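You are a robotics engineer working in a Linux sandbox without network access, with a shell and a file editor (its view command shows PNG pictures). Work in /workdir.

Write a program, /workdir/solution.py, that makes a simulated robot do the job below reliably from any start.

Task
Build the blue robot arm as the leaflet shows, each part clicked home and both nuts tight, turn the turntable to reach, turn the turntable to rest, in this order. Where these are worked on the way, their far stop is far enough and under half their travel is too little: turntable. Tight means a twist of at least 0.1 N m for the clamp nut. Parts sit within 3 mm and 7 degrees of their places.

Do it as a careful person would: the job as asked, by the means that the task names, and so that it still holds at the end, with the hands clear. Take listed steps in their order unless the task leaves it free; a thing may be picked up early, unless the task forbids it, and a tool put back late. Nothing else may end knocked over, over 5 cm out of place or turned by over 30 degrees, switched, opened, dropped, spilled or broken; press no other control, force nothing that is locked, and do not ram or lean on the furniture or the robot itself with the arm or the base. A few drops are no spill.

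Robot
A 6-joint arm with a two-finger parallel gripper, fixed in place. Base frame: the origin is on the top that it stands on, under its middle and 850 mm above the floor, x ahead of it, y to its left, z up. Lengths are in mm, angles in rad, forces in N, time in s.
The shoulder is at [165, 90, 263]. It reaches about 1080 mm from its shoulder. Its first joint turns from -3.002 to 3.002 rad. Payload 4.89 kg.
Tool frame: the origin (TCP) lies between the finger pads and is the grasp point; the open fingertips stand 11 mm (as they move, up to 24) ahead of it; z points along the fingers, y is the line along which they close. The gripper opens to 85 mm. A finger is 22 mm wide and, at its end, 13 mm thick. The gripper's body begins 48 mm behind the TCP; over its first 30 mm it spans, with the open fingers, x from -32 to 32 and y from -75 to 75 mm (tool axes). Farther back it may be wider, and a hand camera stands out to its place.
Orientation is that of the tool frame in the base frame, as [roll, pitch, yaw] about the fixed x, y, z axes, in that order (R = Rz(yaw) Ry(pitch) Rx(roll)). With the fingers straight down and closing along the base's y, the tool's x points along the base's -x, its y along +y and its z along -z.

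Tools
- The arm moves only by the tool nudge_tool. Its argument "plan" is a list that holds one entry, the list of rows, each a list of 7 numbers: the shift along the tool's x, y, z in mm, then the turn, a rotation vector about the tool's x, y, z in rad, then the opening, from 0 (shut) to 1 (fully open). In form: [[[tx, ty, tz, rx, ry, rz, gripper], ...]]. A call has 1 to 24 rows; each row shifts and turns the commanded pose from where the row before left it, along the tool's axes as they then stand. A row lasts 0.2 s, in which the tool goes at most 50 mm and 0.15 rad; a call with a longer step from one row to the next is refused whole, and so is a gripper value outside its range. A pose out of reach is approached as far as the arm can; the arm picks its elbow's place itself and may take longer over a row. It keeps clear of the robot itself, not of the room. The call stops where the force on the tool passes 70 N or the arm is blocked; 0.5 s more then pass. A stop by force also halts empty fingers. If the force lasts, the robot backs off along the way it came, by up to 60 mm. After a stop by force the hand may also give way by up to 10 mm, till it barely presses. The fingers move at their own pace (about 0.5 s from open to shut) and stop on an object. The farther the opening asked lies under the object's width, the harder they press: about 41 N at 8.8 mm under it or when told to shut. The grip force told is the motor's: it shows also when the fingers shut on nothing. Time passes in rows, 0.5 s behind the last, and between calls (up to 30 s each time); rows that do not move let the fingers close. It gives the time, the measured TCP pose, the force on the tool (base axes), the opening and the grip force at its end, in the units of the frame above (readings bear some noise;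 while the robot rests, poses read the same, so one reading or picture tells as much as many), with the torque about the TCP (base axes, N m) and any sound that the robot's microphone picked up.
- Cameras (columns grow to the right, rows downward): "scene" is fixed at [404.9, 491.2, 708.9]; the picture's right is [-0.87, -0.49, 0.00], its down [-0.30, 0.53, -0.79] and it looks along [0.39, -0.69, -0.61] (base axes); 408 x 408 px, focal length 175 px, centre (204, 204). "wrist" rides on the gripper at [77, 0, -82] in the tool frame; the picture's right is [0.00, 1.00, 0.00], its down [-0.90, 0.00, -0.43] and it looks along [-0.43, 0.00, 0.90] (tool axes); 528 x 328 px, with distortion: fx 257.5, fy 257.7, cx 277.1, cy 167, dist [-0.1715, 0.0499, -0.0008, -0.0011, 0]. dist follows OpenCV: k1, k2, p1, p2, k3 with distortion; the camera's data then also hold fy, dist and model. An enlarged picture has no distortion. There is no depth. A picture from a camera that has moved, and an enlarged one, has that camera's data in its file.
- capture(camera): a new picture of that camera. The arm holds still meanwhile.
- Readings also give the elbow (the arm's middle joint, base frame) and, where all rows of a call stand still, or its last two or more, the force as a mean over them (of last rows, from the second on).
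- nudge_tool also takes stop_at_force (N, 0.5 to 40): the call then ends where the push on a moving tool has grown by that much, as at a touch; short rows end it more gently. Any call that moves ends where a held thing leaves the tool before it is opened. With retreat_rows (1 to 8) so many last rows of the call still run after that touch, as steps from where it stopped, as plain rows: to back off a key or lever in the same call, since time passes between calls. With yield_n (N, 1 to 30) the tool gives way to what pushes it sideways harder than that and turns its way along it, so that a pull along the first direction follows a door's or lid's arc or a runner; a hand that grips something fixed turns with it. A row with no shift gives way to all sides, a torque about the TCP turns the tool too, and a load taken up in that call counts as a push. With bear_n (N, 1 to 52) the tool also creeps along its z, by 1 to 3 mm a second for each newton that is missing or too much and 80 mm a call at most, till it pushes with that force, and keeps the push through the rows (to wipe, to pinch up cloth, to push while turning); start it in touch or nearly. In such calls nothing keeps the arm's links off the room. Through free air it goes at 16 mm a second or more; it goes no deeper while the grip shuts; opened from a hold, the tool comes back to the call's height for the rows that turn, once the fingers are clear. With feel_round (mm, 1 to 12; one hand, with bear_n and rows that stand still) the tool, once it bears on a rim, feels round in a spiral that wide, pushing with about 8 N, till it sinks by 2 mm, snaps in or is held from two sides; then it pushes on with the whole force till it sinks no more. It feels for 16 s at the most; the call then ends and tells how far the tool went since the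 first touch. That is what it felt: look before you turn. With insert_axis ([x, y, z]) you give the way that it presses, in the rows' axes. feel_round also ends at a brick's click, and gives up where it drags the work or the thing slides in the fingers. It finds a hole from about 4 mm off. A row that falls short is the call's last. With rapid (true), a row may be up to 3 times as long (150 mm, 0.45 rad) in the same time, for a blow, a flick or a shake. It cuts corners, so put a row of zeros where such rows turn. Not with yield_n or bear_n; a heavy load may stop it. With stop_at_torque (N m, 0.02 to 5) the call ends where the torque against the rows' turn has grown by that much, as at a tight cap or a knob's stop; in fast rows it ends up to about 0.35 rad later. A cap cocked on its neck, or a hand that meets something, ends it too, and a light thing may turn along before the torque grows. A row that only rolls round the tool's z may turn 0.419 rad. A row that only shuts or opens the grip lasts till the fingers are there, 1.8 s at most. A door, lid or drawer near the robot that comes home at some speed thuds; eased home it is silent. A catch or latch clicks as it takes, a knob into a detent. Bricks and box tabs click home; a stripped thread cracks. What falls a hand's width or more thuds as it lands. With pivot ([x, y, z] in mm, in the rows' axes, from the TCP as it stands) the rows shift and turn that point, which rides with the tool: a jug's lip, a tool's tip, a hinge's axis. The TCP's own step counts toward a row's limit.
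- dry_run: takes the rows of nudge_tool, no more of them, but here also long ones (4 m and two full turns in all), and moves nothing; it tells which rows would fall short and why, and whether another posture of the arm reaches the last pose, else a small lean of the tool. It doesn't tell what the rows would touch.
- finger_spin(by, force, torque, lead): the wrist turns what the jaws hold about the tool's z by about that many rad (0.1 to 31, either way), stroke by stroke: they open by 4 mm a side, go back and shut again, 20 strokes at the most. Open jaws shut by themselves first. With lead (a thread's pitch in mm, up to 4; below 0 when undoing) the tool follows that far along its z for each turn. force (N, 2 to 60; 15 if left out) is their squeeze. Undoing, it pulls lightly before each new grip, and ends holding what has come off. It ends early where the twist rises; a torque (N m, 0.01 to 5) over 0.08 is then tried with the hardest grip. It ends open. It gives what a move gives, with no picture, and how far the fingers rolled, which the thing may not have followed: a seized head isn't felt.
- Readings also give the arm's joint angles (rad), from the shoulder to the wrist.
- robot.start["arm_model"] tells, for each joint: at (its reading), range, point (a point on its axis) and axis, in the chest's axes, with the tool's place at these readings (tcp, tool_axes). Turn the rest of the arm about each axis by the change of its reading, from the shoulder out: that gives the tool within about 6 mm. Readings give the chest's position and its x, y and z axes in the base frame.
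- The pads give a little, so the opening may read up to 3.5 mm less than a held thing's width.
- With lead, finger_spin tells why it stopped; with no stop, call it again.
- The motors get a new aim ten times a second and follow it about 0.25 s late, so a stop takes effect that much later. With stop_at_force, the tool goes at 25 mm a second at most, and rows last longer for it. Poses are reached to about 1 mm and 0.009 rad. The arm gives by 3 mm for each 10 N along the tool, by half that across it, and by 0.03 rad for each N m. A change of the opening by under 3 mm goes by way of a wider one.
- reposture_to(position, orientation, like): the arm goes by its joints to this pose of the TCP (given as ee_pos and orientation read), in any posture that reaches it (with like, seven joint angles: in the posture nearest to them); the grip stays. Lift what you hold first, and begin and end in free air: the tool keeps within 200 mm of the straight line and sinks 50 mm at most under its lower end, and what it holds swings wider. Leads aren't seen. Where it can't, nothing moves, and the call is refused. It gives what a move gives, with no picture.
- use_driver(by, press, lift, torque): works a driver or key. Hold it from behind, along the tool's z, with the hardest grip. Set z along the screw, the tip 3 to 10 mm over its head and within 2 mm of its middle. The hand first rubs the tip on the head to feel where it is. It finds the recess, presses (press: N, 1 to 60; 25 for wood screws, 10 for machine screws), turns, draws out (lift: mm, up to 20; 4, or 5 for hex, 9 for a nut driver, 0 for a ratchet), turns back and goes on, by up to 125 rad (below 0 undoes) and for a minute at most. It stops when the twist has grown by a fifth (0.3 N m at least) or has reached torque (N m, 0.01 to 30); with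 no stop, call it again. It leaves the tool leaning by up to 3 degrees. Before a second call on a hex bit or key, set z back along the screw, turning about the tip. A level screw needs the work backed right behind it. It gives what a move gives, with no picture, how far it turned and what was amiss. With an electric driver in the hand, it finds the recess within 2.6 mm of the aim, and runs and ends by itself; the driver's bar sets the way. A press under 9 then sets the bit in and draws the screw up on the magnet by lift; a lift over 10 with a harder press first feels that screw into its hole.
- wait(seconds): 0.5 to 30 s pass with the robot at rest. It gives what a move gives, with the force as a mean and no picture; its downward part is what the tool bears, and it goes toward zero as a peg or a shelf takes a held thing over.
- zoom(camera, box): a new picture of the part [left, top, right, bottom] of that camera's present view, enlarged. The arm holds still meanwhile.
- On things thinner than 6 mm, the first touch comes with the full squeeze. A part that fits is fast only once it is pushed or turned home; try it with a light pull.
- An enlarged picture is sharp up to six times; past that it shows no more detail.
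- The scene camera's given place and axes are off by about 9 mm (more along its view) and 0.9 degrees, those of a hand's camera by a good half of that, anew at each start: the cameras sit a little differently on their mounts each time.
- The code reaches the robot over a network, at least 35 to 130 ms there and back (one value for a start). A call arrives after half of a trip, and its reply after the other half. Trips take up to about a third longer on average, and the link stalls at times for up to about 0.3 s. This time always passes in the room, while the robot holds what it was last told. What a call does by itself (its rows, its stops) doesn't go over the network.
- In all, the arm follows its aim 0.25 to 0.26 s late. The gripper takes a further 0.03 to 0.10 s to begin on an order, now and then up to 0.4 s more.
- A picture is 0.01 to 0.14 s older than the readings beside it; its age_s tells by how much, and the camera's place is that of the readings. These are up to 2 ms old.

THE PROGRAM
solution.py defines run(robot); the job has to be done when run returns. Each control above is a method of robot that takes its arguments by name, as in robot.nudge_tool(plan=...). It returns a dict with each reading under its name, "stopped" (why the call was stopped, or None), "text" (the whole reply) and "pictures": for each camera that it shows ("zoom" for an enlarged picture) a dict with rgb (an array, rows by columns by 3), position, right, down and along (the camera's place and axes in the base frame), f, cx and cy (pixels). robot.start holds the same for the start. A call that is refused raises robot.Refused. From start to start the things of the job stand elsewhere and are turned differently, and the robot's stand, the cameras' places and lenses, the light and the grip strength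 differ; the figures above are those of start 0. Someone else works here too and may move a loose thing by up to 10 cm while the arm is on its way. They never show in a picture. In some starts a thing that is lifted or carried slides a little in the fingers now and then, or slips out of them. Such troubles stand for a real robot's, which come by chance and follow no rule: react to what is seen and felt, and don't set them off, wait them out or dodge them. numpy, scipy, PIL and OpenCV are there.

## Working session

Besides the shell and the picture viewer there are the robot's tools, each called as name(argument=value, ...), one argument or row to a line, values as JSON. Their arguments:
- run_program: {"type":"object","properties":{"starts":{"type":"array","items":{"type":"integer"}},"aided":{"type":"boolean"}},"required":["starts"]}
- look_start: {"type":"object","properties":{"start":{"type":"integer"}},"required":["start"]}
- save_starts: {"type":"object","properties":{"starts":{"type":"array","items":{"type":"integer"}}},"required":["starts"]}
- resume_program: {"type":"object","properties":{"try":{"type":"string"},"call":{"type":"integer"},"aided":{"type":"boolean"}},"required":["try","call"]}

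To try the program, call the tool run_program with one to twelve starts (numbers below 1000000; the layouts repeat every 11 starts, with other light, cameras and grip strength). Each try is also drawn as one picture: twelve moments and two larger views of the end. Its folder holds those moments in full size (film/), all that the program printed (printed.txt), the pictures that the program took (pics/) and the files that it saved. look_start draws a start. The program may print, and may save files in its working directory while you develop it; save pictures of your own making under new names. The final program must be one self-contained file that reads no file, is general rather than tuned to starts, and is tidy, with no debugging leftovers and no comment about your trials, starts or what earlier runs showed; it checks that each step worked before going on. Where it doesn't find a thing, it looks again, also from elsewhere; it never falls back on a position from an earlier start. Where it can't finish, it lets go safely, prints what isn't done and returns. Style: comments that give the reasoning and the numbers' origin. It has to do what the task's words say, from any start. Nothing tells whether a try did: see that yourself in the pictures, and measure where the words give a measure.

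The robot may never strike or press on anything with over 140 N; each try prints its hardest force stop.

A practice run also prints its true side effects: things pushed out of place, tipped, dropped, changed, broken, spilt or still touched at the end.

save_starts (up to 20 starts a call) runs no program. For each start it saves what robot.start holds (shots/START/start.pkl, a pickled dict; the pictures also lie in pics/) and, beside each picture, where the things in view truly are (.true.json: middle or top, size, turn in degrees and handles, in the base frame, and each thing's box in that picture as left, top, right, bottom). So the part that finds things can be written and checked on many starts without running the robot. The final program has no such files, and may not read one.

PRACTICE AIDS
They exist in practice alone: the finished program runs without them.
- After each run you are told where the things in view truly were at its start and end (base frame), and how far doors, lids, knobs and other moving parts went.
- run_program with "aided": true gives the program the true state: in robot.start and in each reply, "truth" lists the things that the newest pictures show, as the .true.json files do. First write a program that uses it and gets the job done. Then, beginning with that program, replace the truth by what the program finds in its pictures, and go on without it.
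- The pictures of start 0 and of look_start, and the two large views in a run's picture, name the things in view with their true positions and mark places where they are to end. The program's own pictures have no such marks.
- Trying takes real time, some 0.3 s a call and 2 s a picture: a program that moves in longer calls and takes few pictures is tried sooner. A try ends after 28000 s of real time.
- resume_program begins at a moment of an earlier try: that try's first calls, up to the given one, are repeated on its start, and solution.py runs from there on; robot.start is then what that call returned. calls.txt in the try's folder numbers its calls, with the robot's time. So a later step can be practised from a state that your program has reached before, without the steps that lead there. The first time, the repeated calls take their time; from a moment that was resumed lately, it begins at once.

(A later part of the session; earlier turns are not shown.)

run_program(
  starts=[46,51,54,55,56,57,58,59],
)

```text
start 46: the program ran to its end; ended at 1290 s after 673 calls; force stops 0; side effects: none; picture: runs/030_start46/film.png
truly, at the start (base frame, mm): robot arm base middle [885.0, 205.0, 31.0], turned 0.0 degrees; clamp bar middle [447.0, -101.0, 4.0], turned -5.0 degrees; control board middle [914.0, 78.0, 18.0], turned -80.0 degrees; battery pack middle [861.0, -67.0, 19.0], turned 19.0 degrees; shoulder servo middle [426.0, 126.0, 19.0], turned 71.0 degrees; clamp nut middle [592.0, -109.0, 7.0], turned -123.0 degrees; upper arm middle [521.0, 110.0, 23.0], turned 91.0 degrees; elbow servo middle [584.0, 62.0, 26.0], turned -168.0 degrees; forearm middle [505.0, -35.0, 28.0], turned -30.0 degrees; claw plate middle [830.0, 70.0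, 19.0], turned 148.0 degrees; claw finger middle [696.0, -15.0, 14.0], turned 24.0 degrees; claw finger middle [735.0, 118.0, 11.0], turned 83.0 degrees; turntable middle [869.0, 208.0, 68.0], turned to 0.0 degrees (shut 0.0, open 120.0); small capacitor middle [433.0, 572.0, 261.0], turned 0.0 degrees; small capacitor middle [452.0, 576.0, 261.0], turned 0.0 degrees; micro servo middle [441.0, 574.0, 211.0], turned 35.0 degrees
truly, at the end (base frame, mm): robot arm base middle [884.0, 206.0, 31.0], turned 0.0 degrees; clamp bar middle [869.0, 222.0, 93.0], turned 0.0 degrees; control board middle [967.0, 184.0, 26.0], turned 0.0 degrees; battery pack middle [966.0, 238.0, 22.0], turned 0.0 degrees; shoulder servo middle [868.0, 207.0, 88.0], turned 0.0 degrees; clamp nut middle [834.0, 222.0, 104.0], turned 121.0 degrees; clamp nut middle [902.0, 222.0, 104.0], turned -76.0 degrees; upper arm middle [848.0, 199.0, 145.0], turned -1.0 degrees; elbow servo middle [846.0, 193.0, 209.0], turned 0.0 degrees; servo clip middle [846.0, 208.0, 199.0], turned 0.0 degrees; forearm middle [788.0, 177.0, 228.0], turned -1.0 degrees; claw plate middle [711.0, 177.0, 242.0], turned 0.0 degrees; claw servo middle [711.0, 177.0, 251.0], turned 0.0 degrees; claw finger middle [659.0, 195.0, 242.0], turned -1.0 degrees; claw finger middle [659.0, 161.0, 242.0], turned -1.0 degrees; turntable middle [868.0, 209.0, 68.0], turned to 0.0 degrees (shut 0.0, open 120.0)
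truly, parts that move: turntable turns from 0 (shut) to 120 (open) degrees: 0 at the start, 0 to 120 on the way, 0 at the end; boards drawer slides from 0 (shut) to 118 (open) mm: 0 at the start, 0 to 0 on the way, 0 at the end; proto drawer slides from 0 (shut) to 118 (open) mm: 0 at the start, 0 to 0 on the way, 0 at the end; third-lowest-row far-right drawer slides from 0 (shut) to 118 (open) mm: 0 at the start, 0 to 0 on the way, 0 at the end; fifth-lowest-row far-right drawer slides from 0 (shut) to 118 (open) mm: 4 at the start, 4 to 4 on the way, 4 at the end; sweep button slides from 0 (shut) to 3 (open) mm: -0 at the start, -0 to -0 on the way, -0 at the end; servo tester switch turns from -12 (shut) to 12 (open) degrees: -12 at the start, -12 to -12 on the way, -12 at the end; servo angle dial turns from -90 (shut) to 90 (open) degrees: -0 at the start, -0 to -0 on the way, -0 at the end
The arm is built, and was turned to REACH and back to REST.

start 51: the program ran to its end; ended at 1453 s after 764 calls; force stops 0; side effects: none; picture: runs/030_start51/film.png
truly, at the start (base frame, mm): robot arm base middle [867.0, 200.0, 31.0], turned -3.0 degrees; control board middle [965.0, 53.0, 10.0], turned 121.0 degrees; battery pack middle [619.0, -89.0, 18.0], turned 79.0 degrees; shoulder servo middle [519.0, 128.0, 19.0], turned 85.0 degrees; upper arm middle [421.0, 69.0, 27.0], turned 110.0 degrees; elbow servo middle [358.0, -35.0, 18.0], turned -103.0 degrees; servo clip middle [555.0, -46.0, 21.0], turned 121.0 degrees; forearm middle [719.0, -85.0, 28.0], turned -164.0 degrees; claw plate middle [712.0, 56.0, 19.0], turned 3.0 degrees; claw servo middle [459.0, -100.0, 15.0], turned -61.0 degrees; claw finger middle [722.0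, 0.0, 14.0], turned 179.0 degrees; claw finger middle [604.0, 105.0, 10.0], turned -167.0 degrees; turntable middle [851.0, 204.0, 68.0], turned to 0.0 degrees (shut 0.0, open 120.0); robot arm leaflet middle [562.0, 409.0, 133.0], turned -1.0 degrees; fifth-lowest-row third-from-left drawer middle [461.0, 619.0, 262.0], slid to 0.0 (shut 0.0, open 118.0); gears drawer middle [461.0, 619.0, 307.0], slid to 0.0 (shut 0.0, open 118.0)
truly, at the end (base frame, mm): robot arm base middle [866.0, 201.0, 31.0], turned -3.0 degrees; clamp bar middle [852.0, 217.0, 93.0], turned 177.0 degrees; control board middle [948.0, 174.0, 26.0], turned -3.0 degrees; battery pack middle [950.0, 228.0, 21.0], turned -4.0 degrees; shoulder servo middle [850.0, 203.0, 88.0], turned -4.0 degrees; clamp nut middle [885.0, 215.0, 104.0], turned -9.0 degrees; clamp nut middle [817.0, 219.0, 104.0], turned 153.0 degrees; upper arm middle [830.0, 196.0, 145.0], turned -4.0 degrees; elbow servo middle [827.0, 190.0, 209.0], turned -4.0 degrees; servo clip middle [828.0, 205.0, 199.0], turned 177.0 degrees; forearm middle [768.0, 177.0, 228.0], turned -4.0 degrees; claw plate middle [691.0, 182.0, 242.0], turned -4.0 degrees; claw servo middle [691.0, 182.0, 251.0], turned -4.0 degrees; claw finger middle [641.0, 203.0, 242.0], turned -4.0 degrees; claw finger middle [638.0, 169.0, 242.0], turned -4.0 degrees; turntable middle [850.0, 205.0, 68.0], turned to 0.0 degrees (shut 0.0, open 120.0)
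truly, parts that move: turntable turns from 0 (shut) to 120 (open) degrees: 0 at the start, 0 to 120 on the way, 0 at the end; fifth-lowest-row third-from-left drawer slides from 0 (shut) to 118 (open) mm: 0 at the start, 0 to 0 on the way, 0 at the end; gears drawer slides from 0 (shut) to 118 (open) mm: 0 at the start, 0 to 0 on the way, 0 at the end; wire drawer slides from 0 (shut) to 118 (open) mm: 0 at the start, 0 to 0 on the way, 0 at the end; caps drawer slides from 0 (shut) to 118 (open) mm: 0 at the start, 0 to 0 on the way, 0 at the end; motors drawer slides from 0 (shut) to 118 (open) mm: 0 at the start, 0 to 0 on the way, 0 at the end; proto drawer slides from 0 (shut) to 118 (open) mm: 0 at the start, 0 to 0 on the way, 0 at the end; fifth-lowest-row far-right drawer slides from 0 (shut) to 118 (open) mm: 4 at the start, 4 to 4 on the way, 4 at the end
battery pack: no free way was found
claw servo: it slipped out of the fingers
The arm is built, and was turned to REACH and back to REST.

start 54: the program ran to its end; ended at 1440 s after 749 calls; force stops 0; side effects: none; picture: runs/030_start54/film.png
truly, at the start (base frame, mm): robot arm base middle [885.0, 205.0, 31.0], turned 0.0 degrees; clamp bar middle [415.0, 101.0, 4.0], turned 61.0 degrees; control board middle [896.0, 52.0, 18.0], turned 88.0 degrees; battery pack middle [909.0, -60.0, 19.0], turned -65.0 degrees; shoulder servo middle [515.0, 112.0, 23.0], turned 102.0 degrees; clamp nut middle [618.0, 29.0, 15.0], turned 132.0 degrees; clamp nut middle [466.0, -59.0, 8.0], turned -84.0 degrees; upper arm middle [521.0, -11.0, 27.0], turned -45.0 degrees; elbow servo middle [419.0, -20.0, 18.0], turned -21.0 degrees; servo clip middle [723.0, 127.0, 13.0], turned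 21.0 degrees; forearm middle [726.0, -52.0, 28.0], turned 55.0 degrees; claw plate middle [820.0, -14.0, 19.0], turned -100.0 degrees; claw servo middle [645.0, 125.0, 15.0], turned 156.0 degrees; claw finger middle [805.0, 105.0, 10.0], turned 177.0 degrees; claw finger middle [1073.0, 118.0, 6.0], turned 45.0 degrees; turntable middle [869.0, 208.0, 68.0], turned to 0.0 degrees (shut 0.0, open 120.0)
truly, at the end (base frame, mm): robot arm base middle [884.0, 205.0, 31.0], turned 0.0 degrees; clamp bar middle [869.0, 222.0, 93.0], turned 0.0 degrees; control board middle [967.0, 184.0, 26.0], turned 0.0 degrees; battery pack middle [966.0, 238.0, 21.0], turned 0.0 degrees; shoulder servo middle [868.0, 207.0, 88.0], turned 0.0 degrees; clamp nut middle [834.0, 221.0, 104.0], turned 118.0 degrees; clamp nut middle [902.0, 221.0, 104.0], turned 102.0 degrees; upper arm middle [848.0, 199.0, 145.0], turned -1.0 degrees; elbow servo middle [846.0, 193.0, 209.0], turned 0.0 degrees; servo clip middle [846.0, 208.0, 199.0], turned 180.0 degrees; forearm middle [788.0, 176.0, 228.0], turned 0.0 degrees; claw plate middle [711.0, 176.0, 242.0], turned 0.0 degrees; claw servo middle [711.0, 176.0, 251.0], turned 0.0 degrees; claw finger middle [659.0, 193.0, 242.0], turned 0.0 degrees; claw finger middle [659.0, 159.0, 242.0], turned 0.0 degrees; turntable middle [868.0, 209.0, 68.0], turned to 0.0 degrees (shut 0.0, open 120.0)
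truly, parts that move: turntable turns from 0 (shut) to 120 (open) degrees: 0 at the start, 0 to 120 on the way, 0 at the end
control board: it no longer lies where it did
The arm is built, and was turned to REACH and back to REST.

start 55: the program ran to its end; ended at 1313 s after 679 calls; force stops 0; side effects: none; picture: runs/030_start55/film.png
truly, at the start (base frame, mm): robot arm base middle [885.0, 205.0, 31.0], turned 0.0 degrees; clamp bar middle [700.0, 71.0, 12.0], turned -3.0 degrees; battery pack middle [919.0, -79.0, 19.0], turned 81.0 degrees; shoulder servo middle [604.0, 106.0, 24.0], turned -144.0 degrees; clamp nut middle [541.0, 5.0, 15.0], turned 59.0 degrees; upper arm middle [486.0, 73.0, 25.0], turned 153.0 degrees; elbow servo middle [601.0, -9.0, 26.0], turned -5.0 degrees; servo clip middle [467.0, -48.0, 17.0], turned 9.0 degrees; forearm middle [661.0, -100.0, 20.0], turned 179.0 degrees; claw plate middle [812.0, 56.0, 19.0], turned 3.0 degrees; claw servo middle [707.0, 113.0, 15.0], turned -156.0 degrees; claw finger middle [809.0, -78.0, 14.0], turned 131.0 degrees; claw finger middle [744.0, -17.0, 14.0], turned -4.0 degrees; turntable middle [869.0, 208.0, 68.0], turned to 0.0 degrees (shut 0.0, open 120.0)
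truly, at the end (base frame, mm): robot arm base middle [884.0, 205.0, 31.0], turned 0.0 degrees; clamp bar middle [868.0, 221.0, 93.0], turned 0.0 degrees; control board middle [968.0, 184.0, 26.0], turned 0.0 degrees; battery pack middle [966.0, 238.0, 21.0], turned 0.0 degrees; shoulder servo middle [868.0, 207.0, 88.0], turned 0.0 degrees; clamp nut middle [902.0, 221.0, 104.0], turned -155.0 degrees; clamp nut middle [834.0, 221.0, 104.0], turned 45.0 degrees; upper arm middle [849.0, 198.0, 145.0], turned 0.0 degrees; elbow servo middle [846.0, 193.0, 209.0], turned 0.0 degrees; servo clip middle [847.0, 207.0, 199.0], turned 180.0 degrees; forearm middle [788.0, 175.0, 228.0], turned 0.0 degrees; claw plate middle [711.0, 175.0, 242.0], turned -1.0 degrees; claw servo middle [711.0, 175.0, 251.0], turned 0.0 degrees; claw finger middle [659.0, 193.0, 242.0], turned -1.0 degrees; claw finger middle [659.0, 158.0, 242.0], turned 0.0 degrees; turntable middle [868.0, 208.0, 68.0], turned to 0.0 degrees (shut 0.0, open 120.0)
truly, parts that move: turntable turns from 0 (shut) to 120 (open) degrees: 0 at the start, 0 to 120 on the way, 0 at the end; proto drawer slides from 0 (shut) to 118 (open) mm: 0 at the start, 0 to 0 on the way, 0 at the end; servo angle dial turns from -90 (shut) to 90 (open) degrees: -0 at the start, -0 to -0 on the way, -0 at the end
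The arm is built, and was turned to REACH and back to REST.

start 56: the program ran to its end; ended at 1900 s after 1048 calls; force stops 0; side effects: none; picture: runs/030_start56/film.png
truly, at the start (base frame, mm): robot arm base middle [771.0, -481.0, 31.0], turned -45.0 degrees; clamp bar middle [785.0, -751.0, 4.0], turned -66.0 degrees; control board middle [737.0, -609.0, 10.0], turned 165.0 degrees; battery pack middle [565.0, -559.0, 19.0], turned 1.0 degrees; shoulder servo middle [486.0, -330.0, 24.0], turned -15.0 degrees; clamp nut middle [645.0, -616.0, 15.0], turned 176.0 degrees; clamp nut middle [482.0, -534.0, 15.0], turned 172.0 degrees; upper arm middle [317.0, -308.0, 19.0], turned -70.0 degrees; elbow servo middle [363.0, -204.0, 18.0], turned 167.0 degrees; servo clip middle [268.0, -263.0, 13.0], turned -83.0 degrees; forearm middle [380.0, -513.0, 26.0], turned 157.0 degrees; claw plate middle [563.0, -437.0, 19.0], turned 170.0 degrees; claw servo middle [473.0, -621.0, 15.0], turned -166.0 degrees; claw finger middle [359.0, -365.0, 14.0], turned 122.0 degrees; claw finger middle [605.0, -666.0, 14.0], turned -110.0 degrees; turntable middle [762.0, -467.0, 68.0], turned to 0.0 degrees (shut 0.0, open 120.0)
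truly, at the end (base frame, mm): robot arm base middle [771.0, -479.0, 31.0], turned -45.0 degrees; clamp bar middle [771.0, -457.0, 93.0], turned -46.0 degrees; control board middle [814.0, -554.0, 26.0], turned -45.0 degrees; battery pack middle [851.0, -515.0, 21.0], turned -45.0 degrees; shoulder servo middle [761.0, -467.0, 88.0], turned -45.0 degrees; clamp nut middle [747.0, -433.0, 104.0], turned -176.0 degrees; clamp nut middle [795.0, -481.0, 104.0], turned 159.0 degrees; upper arm middle [741.0, -459.0, 145.0], turned -46.0 degrees; elbow servo middle [735.0, -461.0, 209.0], turned -45.0 degrees; servo clip middle [746.0, -451.0, 199.0], turned -45.0 degrees; forearm middle [682.0, -433.0, 228.0], turned -45.0 degrees; claw plate middle [628.0, -378.0, 242.0], turned -46.0 degrees; claw servo middle [628.0, -378.0, 251.0], turned -45.0 degrees; claw finger middle [604.0, -329.0, 242.0], turned -46.0 degrees; claw finger middle [579.0, -352.0, 242.0], turned -45.0 degrees; turntable middle [762.0, -466.0, 68.0], turned to 0.0 degrees (shut 0.0, open 120.0)
truly, parts that move: turntable turns from 0 (shut) to 120 (open) degrees: 0 at the start, 0 to 120 on the way, 0 at the end
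servo clip: it slipped out of the fingers
servo clip: no grip on it was found
claw plate: it slipped out of the fingers
The arm is built, and was turned to REACH and back to REST.

start 57: the program ran to its end; ended at 1315 s after 699 calls; force stops 0; side effects: none; picture: runs/030_start57/film.png
truly, at the start (base frame, mm): robot arm base middle [885.0, 205.0, 31.0], turned 0.0 degrees; clamp bar middle [447.0, -101.0, 4.0], turned -5.0 degrees; control board middle [914.0, 78.0, 18.0], turned -80.0 degrees; battery pack middle [861.0, -67.0, 19.0], turned 19.0 degrees; shoulder servo middle [426.0, 126.0, 19.0], turned 71.0 degrees; clamp nut middle [934.0, -23.0, 15.0], turned 81.0 degrees; clamp nut middle [592.0, -109.0, 7.0], turned -123.0 degrees; upper arm middle [521.0, 110.0, 23.0], turned 91.0 degrees; elbow servo middle [584.0, 62.0, 26.0], turned -168.0 degrees; servo clip middle [666.0, 127.0, 13.0], turned -2.0 degrees; forearm middle [505.0, -35.0, 28.0], turned -30.0 degrees; claw plate middle [830.0, 70.0, 19.0], turned 148.0 degrees; claw servo middle [683.0, 40.0, 23.0], turned 179.0 degrees; claw finger middle [696.0, -15.0, 14.0], turned 24.0 degrees; claw finger middle [735.0, 118.0, 11.0], turned 83.0 degrees; turntable middle [869.0, 208.0, 68.0], turned to 0.0 degrees (shut 0.0, open 120.0)
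truly, at the end (base frame, mm): robot arm base middle [884.0, 206.0, 31.0], turned 0.0 degrees; clamp bar middle [869.0, 222.0, 93.0], turned 0.0 degrees; control board middle [967.0, 184.0, 26.0], turned 1.0 degrees; battery pack middle [966.0, 238.0, 21.0], turned 1.0 degrees; shoulder servo middle [868.0, 207.0, 88.0], turned 0.0 degrees; clamp nut middle [834.0, 221.0, 104.0], turned 117.0 degrees; clamp nut middle [902.0, 222.0, 104.0], turned -73.0 degrees; upper arm middle [848.0, 199.0, 145.0], turned 0.0 degrees; elbow servo middle [846.0, 193.0, 209.0], turned 1.0 degrees; servo clip middle [846.0, 208.0, 199.0], turned 0.0 degrees; forearm middle [788.0, 176.0, 228.0], turned 0.0 degrees; claw plate middle [711.0, 176.0, 242.0], turned -1.0 degrees; claw servo middle [711.0, 176.0, 251.0], turned 0.0 degrees; claw finger middle [659.0, 194.0, 242.0], turned -1.0 degrees; claw finger middle [659.0, 160.0, 242.0], turned -1.0 degrees; turntable middle [868.0, 209.0, 68.0], turned to 0.0 degrees (shut 0.0, open 120.0)
truly, parts that move: turntable turns from 0 (shut) to 120 (open) degrees: 0 at the start, 0 to 120 on the way, 0 at the end
The arm is built, and was turned to REACH and back to REST.

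start 58: the program ran to its end; ended at 144 s after 75 calls; force stops 0; side effects: none; picture: runs/030_start58/film.png
truly, at the start (base frame, mm): robot arm base middle [771.0, -481.0, 31.0], turned -45.0 degrees; clamp bar middle [552.0, -410.0, 11.0], turned 29.0 degrees; control board middle [595.0, -583.0, 18.0], turned 61.0 degrees; battery pack middle [567.0, -658.0, 19.0], turned 131.0 degrees; shoulder servo middle [476.0, -607.0, 25.0], turned 137.0 degrees; clamp nut middle [533.0, -507.0, 15.0], turned 121.0 degrees; upper arm middle [352.0, -327.0, 25.0], turned -2.0 degrees; elbow servo middle [490.0, -346.0, 24.0], turned 173.0 degrees; servo clip middle [494.0, -472.0, 21.0], turned 35.0 degrees; forearm middle [372.0, -434.0, 28.0], turned 62.0 degrees; claw plate middle [835.0, -706.0, 11.0], turned 170.0 degrees; claw servo middle [614.0, -436.0, 15.0], turned -63.0 degrees; claw finger middle [735.0, -653.0, 6.0], turned -55.0 degrees; claw finger middle [664.0, -537.0, 14.0], turned 177.0 degrees; turntable middle [762.0, -467.0, 68.0], turned to 0.0 degrees (shut 0.0, open 120.0); battery pack middle [374.0, -33.0, 46.0], turned -45.0 degrees
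truly, at the end (base frame, mm): robot arm base middle [771.0, -481.0, 31.0], turned -45.0 degrees; clamp bar middle [552.0, -410.0, 11.0], turned 29.0 degrees; control board middle [594.0, -583.0, 18.0], turned 62.0 degrees; battery pack middle [611.0, -614.0, 28.0], turned 130.0 degrees; shoulder servo middle [476.0, -607.0, 25.0], turned 137.0 degrees; clamp nut middle [533.0, -507.0, 15.0], turned 121.0 degrees; clamp nut middle [285.0, -224.0, 7.0], turned -34.0 degrees; upper arm middle [352.0, -327.0, 25.0], turned -2.0 degrees; elbow servo middle [490.0, -346.0, 24.0], turned 173.0 degrees; servo clip middle [494.0, -472.0, 21.0], turned 35.0 degrees; forearm middle [372.0, -434.0, 28.0], turned 62.0 degrees; claw servo middle [614.0, -436.0, 15.0], turned -63.0 degrees; claw finger middle [735.0, -653.0, 6.0], turned -55.0 degrees; claw finger middle [664.0, -537.0, 14.0], turned 177.0 degrees; turntable middle [762.0, -467.0, 68.0], turned to 0.0 degrees (shut 0.0, open 120.0); plywood parts board middle [506.0, -498.0, 12.0], turned -45.0 degrees
truly, parts that move: turntable turns from 0 (shut) to 120 (open) degrees: 0 at the start, 0 to 0 on the way, 0 at the end; boards drawer slides from 0 (shut) to 118 (open) mm: 0 at the start, 0 to 0 on the way, 0 at the end; sweep button slides from 0 (shut) to 3 (open) mm: -0 at the start, -0 to -0 on the way, -0 at the end
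battery pack: it slipped out of the fingers
battery pack: the camera cannot be brought there
battery pack: the camera cannot be brought there
battery pack: the camera cannot be brought there
battery pack: the camera cannot be brought there
battery pack: the camera cannot be brought there
battery pack: the camera cannot be brought there
battery pack: the camera cannot be brought there
battery pack: the camera cannot be brought there
battery pack: the camera cannot be brought there
battery pack: the camera cannot be brought there
battery pack: the camera cannot be brought there
battery pack: the camera cannot be brought there
battery pack: the camera cannot be brought there
Giving up the battery pack could not be put in
Not done: the battery pack is not in; the control board is not in; the shoulder servo is not in; the clamp bar is not in; the left clamp nut is not in; the right clamp nut is not in; the upper arm is not in; the elbow servo is not in; the servo clip is not in; the forearm is not in; the claw plate is not in; the claw servo is not in; the green claw finger is not in; the blue claw finger is not in; the turntable was not turned to REACH; the turntable was not turned back to REST.

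start 59: the program ran to its end; ended at 756 s after 187 calls; force stops 0; side effects: none; picture: runs/030_start59/film.png
truly, at the start (base frame, mm): robot arm base middle [885.0, 205.0, 31.0], turned 0.0 degrees; clamp bar middle [719.0, 1.0, 12.0], turned -143.0 degrees; control board middle [674.0, 128.0, 10.0], turned 13.0 degrees; battery pack middle [1052.0, -49.0, 11.0], turned -68.0 degrees; shoulder servo middle [811.0, -84.0, 27.0], turned -88.0 degrees; clamp nut middle [474.0, 12.0, 7.0], turned 162.0 degrees; clamp nut middle [748.0, -110.0, 7.0], turned -57.0 degrees; upper arm middle [459.0, 78.0, 23.0], turned 79.0 degrees; elbow servo middle [418.0, 21.0, 18.0], turned -163.0 degrees; servo clip middle [568.0, -16.0, 21.0], turned -152.0 degrees; forearm middle [632.0, -118.0, 7.0], turned -165.0 degrees; claw plate middle [1022.0, 65.0, 11.0], turned -161.0 degrees; claw servo middle [803.0, 9.0, 23.0], turned 121.0 degrees; claw finger middle [974.0, -27.0, 6.0], turned -7.0 degrees; claw finger middle [848.0, 71.0, 14.0], turned 73.0 degrees; turntable middle [869.0, 208.0, 68.0], turned to 0.0 degrees (shut 0.0, open 120.0)
truly, at the end (base frame, mm): robot arm base middle [885.0, 205.0, 31.0], turned 0.0 degrees; clamp bar middle [719.0, 1.0, 12.0], turned -143.0 degrees; control board middle [674.0, 128.0, 10.0], turned 13.0 degrees; battery pack middle [1118.0, -57.0, 11.0], turned -68.0 degrees; shoulder servo middle [811.0, -84.0, 27.0], turned -88.0 degrees; clamp nut middle [474.0, 12.0, 7.0], turned 162.0 degrees; clamp nut middle [748.0, -110.0, 7.0], turned -57.0 degrees; upper arm middle [459.0, 78.0, 23.0], turned 79.0 degrees; elbow servo middle [418.0, 21.0, 18.0], turned -163.0 degrees; servo clip middle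 [568.0, -16.0, 21.0], turned -152.0 degrees; forearm middle [632.0, -118.0, 7.0], turned -165.0 degrees; claw plate middle [1022.0, 65.0, 11.0], turned -161.0 degrees; claw servo middle [803.0, 9.0, 23.0], turned 121.0 degrees; claw finger middle [974.0, -27.0, 6.0], turned -7.0 degrees; claw finger middle [848.0, 71.0, 14.0], turned 73.0 degrees; turntable middle [869.0, 208.0, 68.0], turned to 0.0 degrees (shut 0.0, open 120.0)
truly, parts that move: turntable turns from 0 (shut) to 120 (open) degrees: 0 at the start, 0 to 0 on the way, 0 at the end
battery pack: it no longer lies where it did
battery pack: no grip on it was found
battery pack: no grip on it was found
battery pack: no grip on it was found
battery pack: no grip on it was found
battery pack: no grip on it was found
battery pack: no grip on it was found
battery pack: no grip on it was found
battery pack: no grip on it was found
battery pack: no grip on it was found
battery pack: no grip on it was found
battery pack: no grip on it was found
battery pack: no grip on it was found
battery pack: no grip on it was found
Giving up the battery pack could not be put in
Not done: the battery pack is not in; the control board is not in; the shoulder servo is not in; the clamp bar is not in; the left clamp nut is not in; the right clamp nut is not in; the upper arm is not in; the elbow servo is not in; the servo clip is not in; the forearm is not in; the claw plate is not in; the claw servo is not in; the green claw finger is not in; the blue claw finger is not in; the turntable was not turned to REACH; the turntable was not turned back to REST.
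```

```bash
cd /workdir; cut -c1-200 runs/030_start58/log.txt | head -14; echo; cut -c1-200 runs/030_start59/log.txt | head -20; echo; cut -c1-200 runs/030_start51/log.txt | head -22; ls runs/030_start58/*.pkl runs/030_start59/*.pkl runs/030_start51/*.pkl runs/030_start56/*.pkl
```

```text
  42 calibrated True [ 759.4 -469.4    0. ][  0.   0. -45.] [-1.7 -0.7  5.1] [ 3.4 -5.9 -6.1]
  78   search 9 {'battery p': 0.37, 'control b': 0.43, 'shoulder ': 0.45, 'clamp bar': 0.64, 'left clam': 0.62, 'right cla': 0.57, 'upper arm': 0.53, 'elbow ser': 0.45, 'servo cli': 0.65, 'forearm': 0
  78 == battery pack  rt 410 cpu 108
 116   examine 0.45 [ 566.2 -658.3    8. ][ -0.   -0.1 131.5] moved 0.1 0.01 ['o1', 'o2']
 116   search 2 {'battery p': 0.45}
 116   take w29.7+12 tip[ 4.  0. 15.] dir[ 0.3  0.  -1. ] lean 15 roll 2.9 cost 1.4 seat 
 142   holds w30.1 29N [-0.3  0.  -0.4][ 0. -0.  0.]
 144   SETBACK it slipped out of the fingers
 144 == battery pack  rt 499 cpu 122
 144   SETBACK no free way was found
 144   SETBACK no free way was found
 144   SETBACK no free way was found
 144   SETBACK no free way was found
 144   SETBACK the camera cannot be brought there

  38 calibrated True [869.6 204.9   0. ][0. 0. 0.] [-2.5 -3.8  0.4] [-9.4 -8.6 -1.7]
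  74   search 9 {'battery p': 0.39, 'control b': 0.48, 'shoulder ': 0.38, 'clamp bar': 0.61, 'left clam': 0.53, 'right cla': 0.44, 'upper arm': 0.48, 'elbow ser': 0.43, 'servo cli': 0.55, 'forearm': 0
  74 == battery pack  rt 244 cpu 50
 117   examine 0.37 [1052.3  -48.9    0.1][  0.2   0.  -67.7] moved 0.2 0.01 ['o1', 'o2']
 117   search 2 {'battery p': 0.37}
 117   take w51.7+12 tip[ 0. -0. 11.] dir[ 0.   0.5 -0.9] lean 30 roll -0.6 cost 7.7 PARK 
 140   SETBACK it no longer lies where it did
 140 == battery pack  rt 332 cpu 69
 151   examine 0.00 [1052.1  -48.    23.8][-178.7   -0.3  -68.7] moved 2.1 3.12 ['o3', 'o4']
 151   search 2 {'battery p': 0.41}
 151   examine 0.40 [1118.9  -57.4    0. ][  0.    0.  -67.4] moved 0.0 0.00 ['o5', 'o6']
 176   examine 0.44 [1119.1  -57.3    0.1][ -0.   -0.1 -68.6] moved 0.3 0.02 ['o7', 'o8']
 176   search 2 {'battery p': 0.44}
 176   shove None
 176   shove None
 176   SETBACK no grip on it was found
 176 == battery pack  rt 460 cpu 116
 222   examine 0.43 [1119.2  -57.6    0.1][ -0.3  -0.1 -68. ] moved 0.3 0.01 ['o9', 'o10']
 222   search 2 {'battery p': 0.43}
 222   shove None

  38 calibrated True [851.  200.6   0. ][ 0.   0.  -3.5] [-1.7  1.  -1.4] [-1.2 -1.2  4.7]
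  74   search 9 {'battery p': 0.34, 'control b': 0.43, 'shoulder ': 0.41, 'clamp bar': 0.63, 'left clam': 0.61, 'right cla': 0.57, 'upper arm': 0.47, 'elbow ser': 0.45, 'servo cli': 0.62, 'forearm': 0
  74 == battery pack  rt 507 cpu 153
 110   examine 0.39 [619.4 -86.3   7.1][  0.2 -15.6  79.9] moved 0.4 0.00 ['o1', 'o2']
 110   search 2 {'battery p': 0.39}
 110   take w29.7+12 tip[-0.  0. 14.] dir[ 0.  0. -1.] lean 16 roll -1.9 cost 0.9 seat 
 136   holds w30.1 26N [0.4 0.  0.2][ 0.  -0.4  0. ]
 136   SETBACK no free way was found
 136   parking [610.3   4.6   8. ][0. 0. 0.] [610.3   4.6   8. ][0. 0. 0.]
 151   regard 0.19 0.43 drift 0.2 [-0.8  0.1 -0.5][-0.6  1.   0.6] 
 154      nudge_ {'stop_at_force': 3} h=-1.0 F [-0.4  0.4  0.8] w30.1 ['stopped in row 10: force']
 156 == battery pack  rt 618 cpu 175
 164   examine 0.42 [610.2   4.2   8.1][ 0.2 -0.1  0.7] moved 0.4 0.01 ['o3', 'o4']
 164   search 2 {'battery p': 0.41}
 164   take w29.7+12 tip[-0.  0. 14.] dir[ 0.  0. -1.] lean 0 roll -0.3 cost 2.2 seat 
 183   holds w30.0 26N [0.3 0.  0.3][ 0. -0.  0.]
 192   regard 0.23 0.26 drift 1.5 [-0.1 -0.3 -0. ][ 0.  -0.5  0.1] 
 192   track 0.39 [0.2 0.4 0. ][ 0.   0.  -0.2] angle 0.0 ['o5']
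 199      nudge_ {'stop_at_force': 4} h=5.7 F [-0.5  0.3 -1.2] w30.0 ['stopped in row 5: force']
 203      nudge_ {'bear_n': 10} h=0.2 F [-1.8 -0.5  1.1] w30.0 ['the tool went since the first touch: [0.3, -0.1, -4.6]', 'heard: snap', 'stopped in row 3: it sank and bears again, or is held from two
 203   home True [-0.4  0.4  0.2][ 0.2  0.5 -0.2]
 207   sits battery pack True 0.45 0.50 [ 0.9  0.  -1.1][0.2 1.4 0.2] ['o6']
runs/030_start51/state0135.pkl
runs/030_start51/state1124.pkl
runs/030_start56/state1011.pkl
runs/030_start56/state1045.pkl
runs/030_start56/state1421.pkl
runs/030_start58/state0143.pkl
runs/030_start59/state0139.pkl
runs/030_start59/state0176.pkl
runs/030_start59/state0222.pkl
runs/030_start59/state0269.pkl
runs/030_start59/state0315.pkl
runs/030_start59/state0361.pkl
runs/030_start59/state0406.pkl
runs/030_start59/state0451.pkl
runs/030_start59/state0496.pkl
runs/030_start59/state0542.pkl
runs/030_start59/state0587.pkl
runs/030_start59/state0632.pkl
runs/030_start59/state0677.pkl
runs/030_start59/state0723.pkl
```

```bash
cd /workdir && awk '/== servo clip/{f=1} /== forearm/{f=0} f' runs/030_start56/log.txt | cut -c1-200
```

```text
 976 == servo clip  rt 1401 cpu 203
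 989   examine 0.60 [ 269.2 -262.9   -0.7][-0.7 -0.1 97.4] moved 0.8 0.01 ['o39', 'o40']
 989   take w48.4+12 tip[ 0. -5. 11.] dir[ 0. -0. -1.] lean 1 roll -1.4 cost 1.0 seat 
1003   holds w48.4 23N [ 0.4  0.  -1. ][ 0.  -0.3  0. ]
1011      nudge_ {} h=51.1 F [1.  0.2 0.4] w0.1 ['stopped in row 8: the held thing left the tool']
1011   SETBACK it slipped out of the fingers
1011 == servo clip  rt 1438 cpu 207
1022   examine 0.03 [ 676.8 -408.7    2.5][ -3.1   2.7 127.2] moved 2.3 0.10 ['o41', 'o42']
1022   search 2 {'servo cli': 0.0}
1032   search 2 {'servo cli': 0.45, 'green cla': 0.0}
1045   examine 0.29 [ 753.7 -261.7    0. ][ 0.2 -0.1 39.2] moved 3.7 0.03 ['o43', 'o44']
1045   search 2 {'servo cli': 0.31}
1045   shove None
1045   shove None
1045   SETBACK no grip on it was found
1045 == servo clip  rt 1652 cpu 373
1084   examine 0.25 [ 752.9 -263.     0. ][-0.3  0.  38.8] moved 1.5 0.01 ['o45', 'o46']
1084   search 2 {'servo cli': 0.39}
1084   examine 0.24 [ 794.4 -229.3    0.1][-0.2  0.1 40.2] moved 1.4 0.08 ['o47', 'o48']
1095   search 2 {'servo cli': 0.44, 'green cla': 0.0}
1113   examine 0.11 [ 664.3 -121.9    4.4][ -3.9  -6.5 117.2] moved 5.3 0.14 ['o49', 'o50']
1113   search 2 {'servo cli': 0.0}
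1142   search 9 {'servo cli': 0.45, 'green cla': 0.36}
1157   examine 0.03 [ 187.3 -438.1   -0.3][ 1.8 -0.5 94.6] moved 2.4 0.03 ['o51', 'o52']
1157   search 2 {'servo cli': 0.25}
1157   examine 0.25 [ 267.2 -481.1    7. ][  90.    -0.1 -132.9] moved 0.0 0.00 ['o53', 'o54']
1228   search 23 {'servo cli': 0.43}
1256   examine 0.64 [ 467.3 -397.6   34. ][-179.8    0.   126.3] moved 0.3 0.01 ['o55', 'o56']
1256   take w48.4+12 tip[ 0.  2. 15.] dir[ 0.  -0.7  0.7] lean 45 roll 1.0 cost 12.5 PARK 
1271   holds w48.4 23N [ 0.4  0.  -0.2][ 0.  -0.3  0. ]
1271   parking [ 555.3 -529.4   15.6][ 90.   0. -30.] [ 555.3 -529.4   14.9][ 90.   0. -30.]
1280   regard 0.33 0.51 drift 0.0 [0.4 0.6 0.3][ 0.4  0.5 -0.1] 
1285 == servo clip  rt 1883 cpu 429
1295   examine 0.64 [ 556.8 -528.8   15. ][ 90.1  -0.1 -30.2] moved 1.6 0.00 ['o57', 'o58']
1295   take w48.4+12 tip[ 0. -6. 17.] dir[ 0.   0.5 -0.9] lean 60 roll 0.5 cost 4.1 seat 
1311   holds w48.3 23N [0.1 0.  0.4][0.  0.2 0. ]
1322   regard 0.23 0.77 drift 0.2 [0.8 0.3 0.6][-0.   0.1 -0.1] 
1322   track 0.57 [-0.   0.5  0. ][ 0.   0.  -0.2] angle -0.1 ['o59']
1330      nudge_ {'stop_at_force': 4} h=-0.4 F [-2.7 -1.3  0.6] w48.3 ['heard: snap', 'stopped in row 12: force']
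1330   home True [-0.  -0.9 -0.4][  0.   -0.1 179.9]
1333   sits servo clip True 0.72 0.75 [-0.  -0.5 -0.3][ 0.7 -0.1  0. ] ['o60']
```

```bash
cd /workdir; ls; wc -l src/*.py; cat mk.sh
```

```text
all.png
all4.sh
an1.py
an2.py
body.pkl
cal.pkl
calib0.py
det0.png
det1.png
det10.png
det2.png
det3.png
det4.png
det5.png
det6.png
det7.png
det8.png
det9.png
dev_fit.py
dev_fit1.py
dev_fit2.py
dev_models.py
dev_ortho.py
dv.py
e1.py
e2.py
e3.py
e4.py
e5.py
ed.py
err0.pkl
err5.pkl
errs.py
fit1.pkl
fit2.pkl
lib.py
log.txt
m.png
m1.png
m2.png
m3.png
mc
mc2
mc3
mk.sh
mont.py
o1.txt
o2.txt
ov.py
ov_bar.png
ov_base.png
ov_battery.png
ov_board.png
ov_clawservo.png
ov_clip.png
ov_elbow.png
ov_finger.png
ov_forearm.png
ov_nut.png
ov_plate.png
ov_shoulder.png
ov_table.png
ov_upper.png
pick.py
pics
pr.sh
pre.py
runs
scene0.pkl
scene1.pkl
scene10.pkl
scene2.pkl
scene3.pkl
scene4.pkl
scene5.pkl
scene6.pkl
scene7.pkl
scene8.pkl
scene9.pkl
sh2.py
sheet.py
shots
show_all.py
solution.py
src
src_018
src_021
src_025
src_029
start0
t1.py
t10.py
t11.py
t12.py
t13.py
t14.py
t15.py
t16.py
t17.py
t18.py
t19.py
t2.py
t20.py
t21.py
t22.pkl
t22.py
t23.py
t24.py
t25.py
t26.py
t27.py
t28.py
t29.py
t3.py
t30.py
t31.py
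t32.py
t33.py
t34.py
t35.py
t36.py
t37.py
t38.py
t39.py
t4.py
t5.py
t6.py
t7.py
t8.py
t9.py
x1.py
x2.py
x3.py
x_base.py
x_body.py
x_common.py
x_drag.py
x_drop.py
x_log.py
x_nut.py
xc.py
xc2.py
   103 src/a_head.py
   120 src/b_solid.py
   360 src/c_vision.py
   221 src/d_kit.py
   196 src/e_arm.py
   283 src/f_bench.py
   511 src/g_plan.py
   603 src/h_job.py
  2397 total
#!/bin/bash
# lib.py = all modules; solution.py = lib + given main
cd /workdir; cat src/*.py > lib.py
if [ -n "$1" ]; then cat lib.py "$@" > solution.py; else cp lib.py solution.py; fi
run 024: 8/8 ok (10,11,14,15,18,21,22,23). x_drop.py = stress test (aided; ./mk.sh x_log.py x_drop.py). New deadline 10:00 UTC
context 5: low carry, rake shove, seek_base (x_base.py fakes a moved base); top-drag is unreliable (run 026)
```

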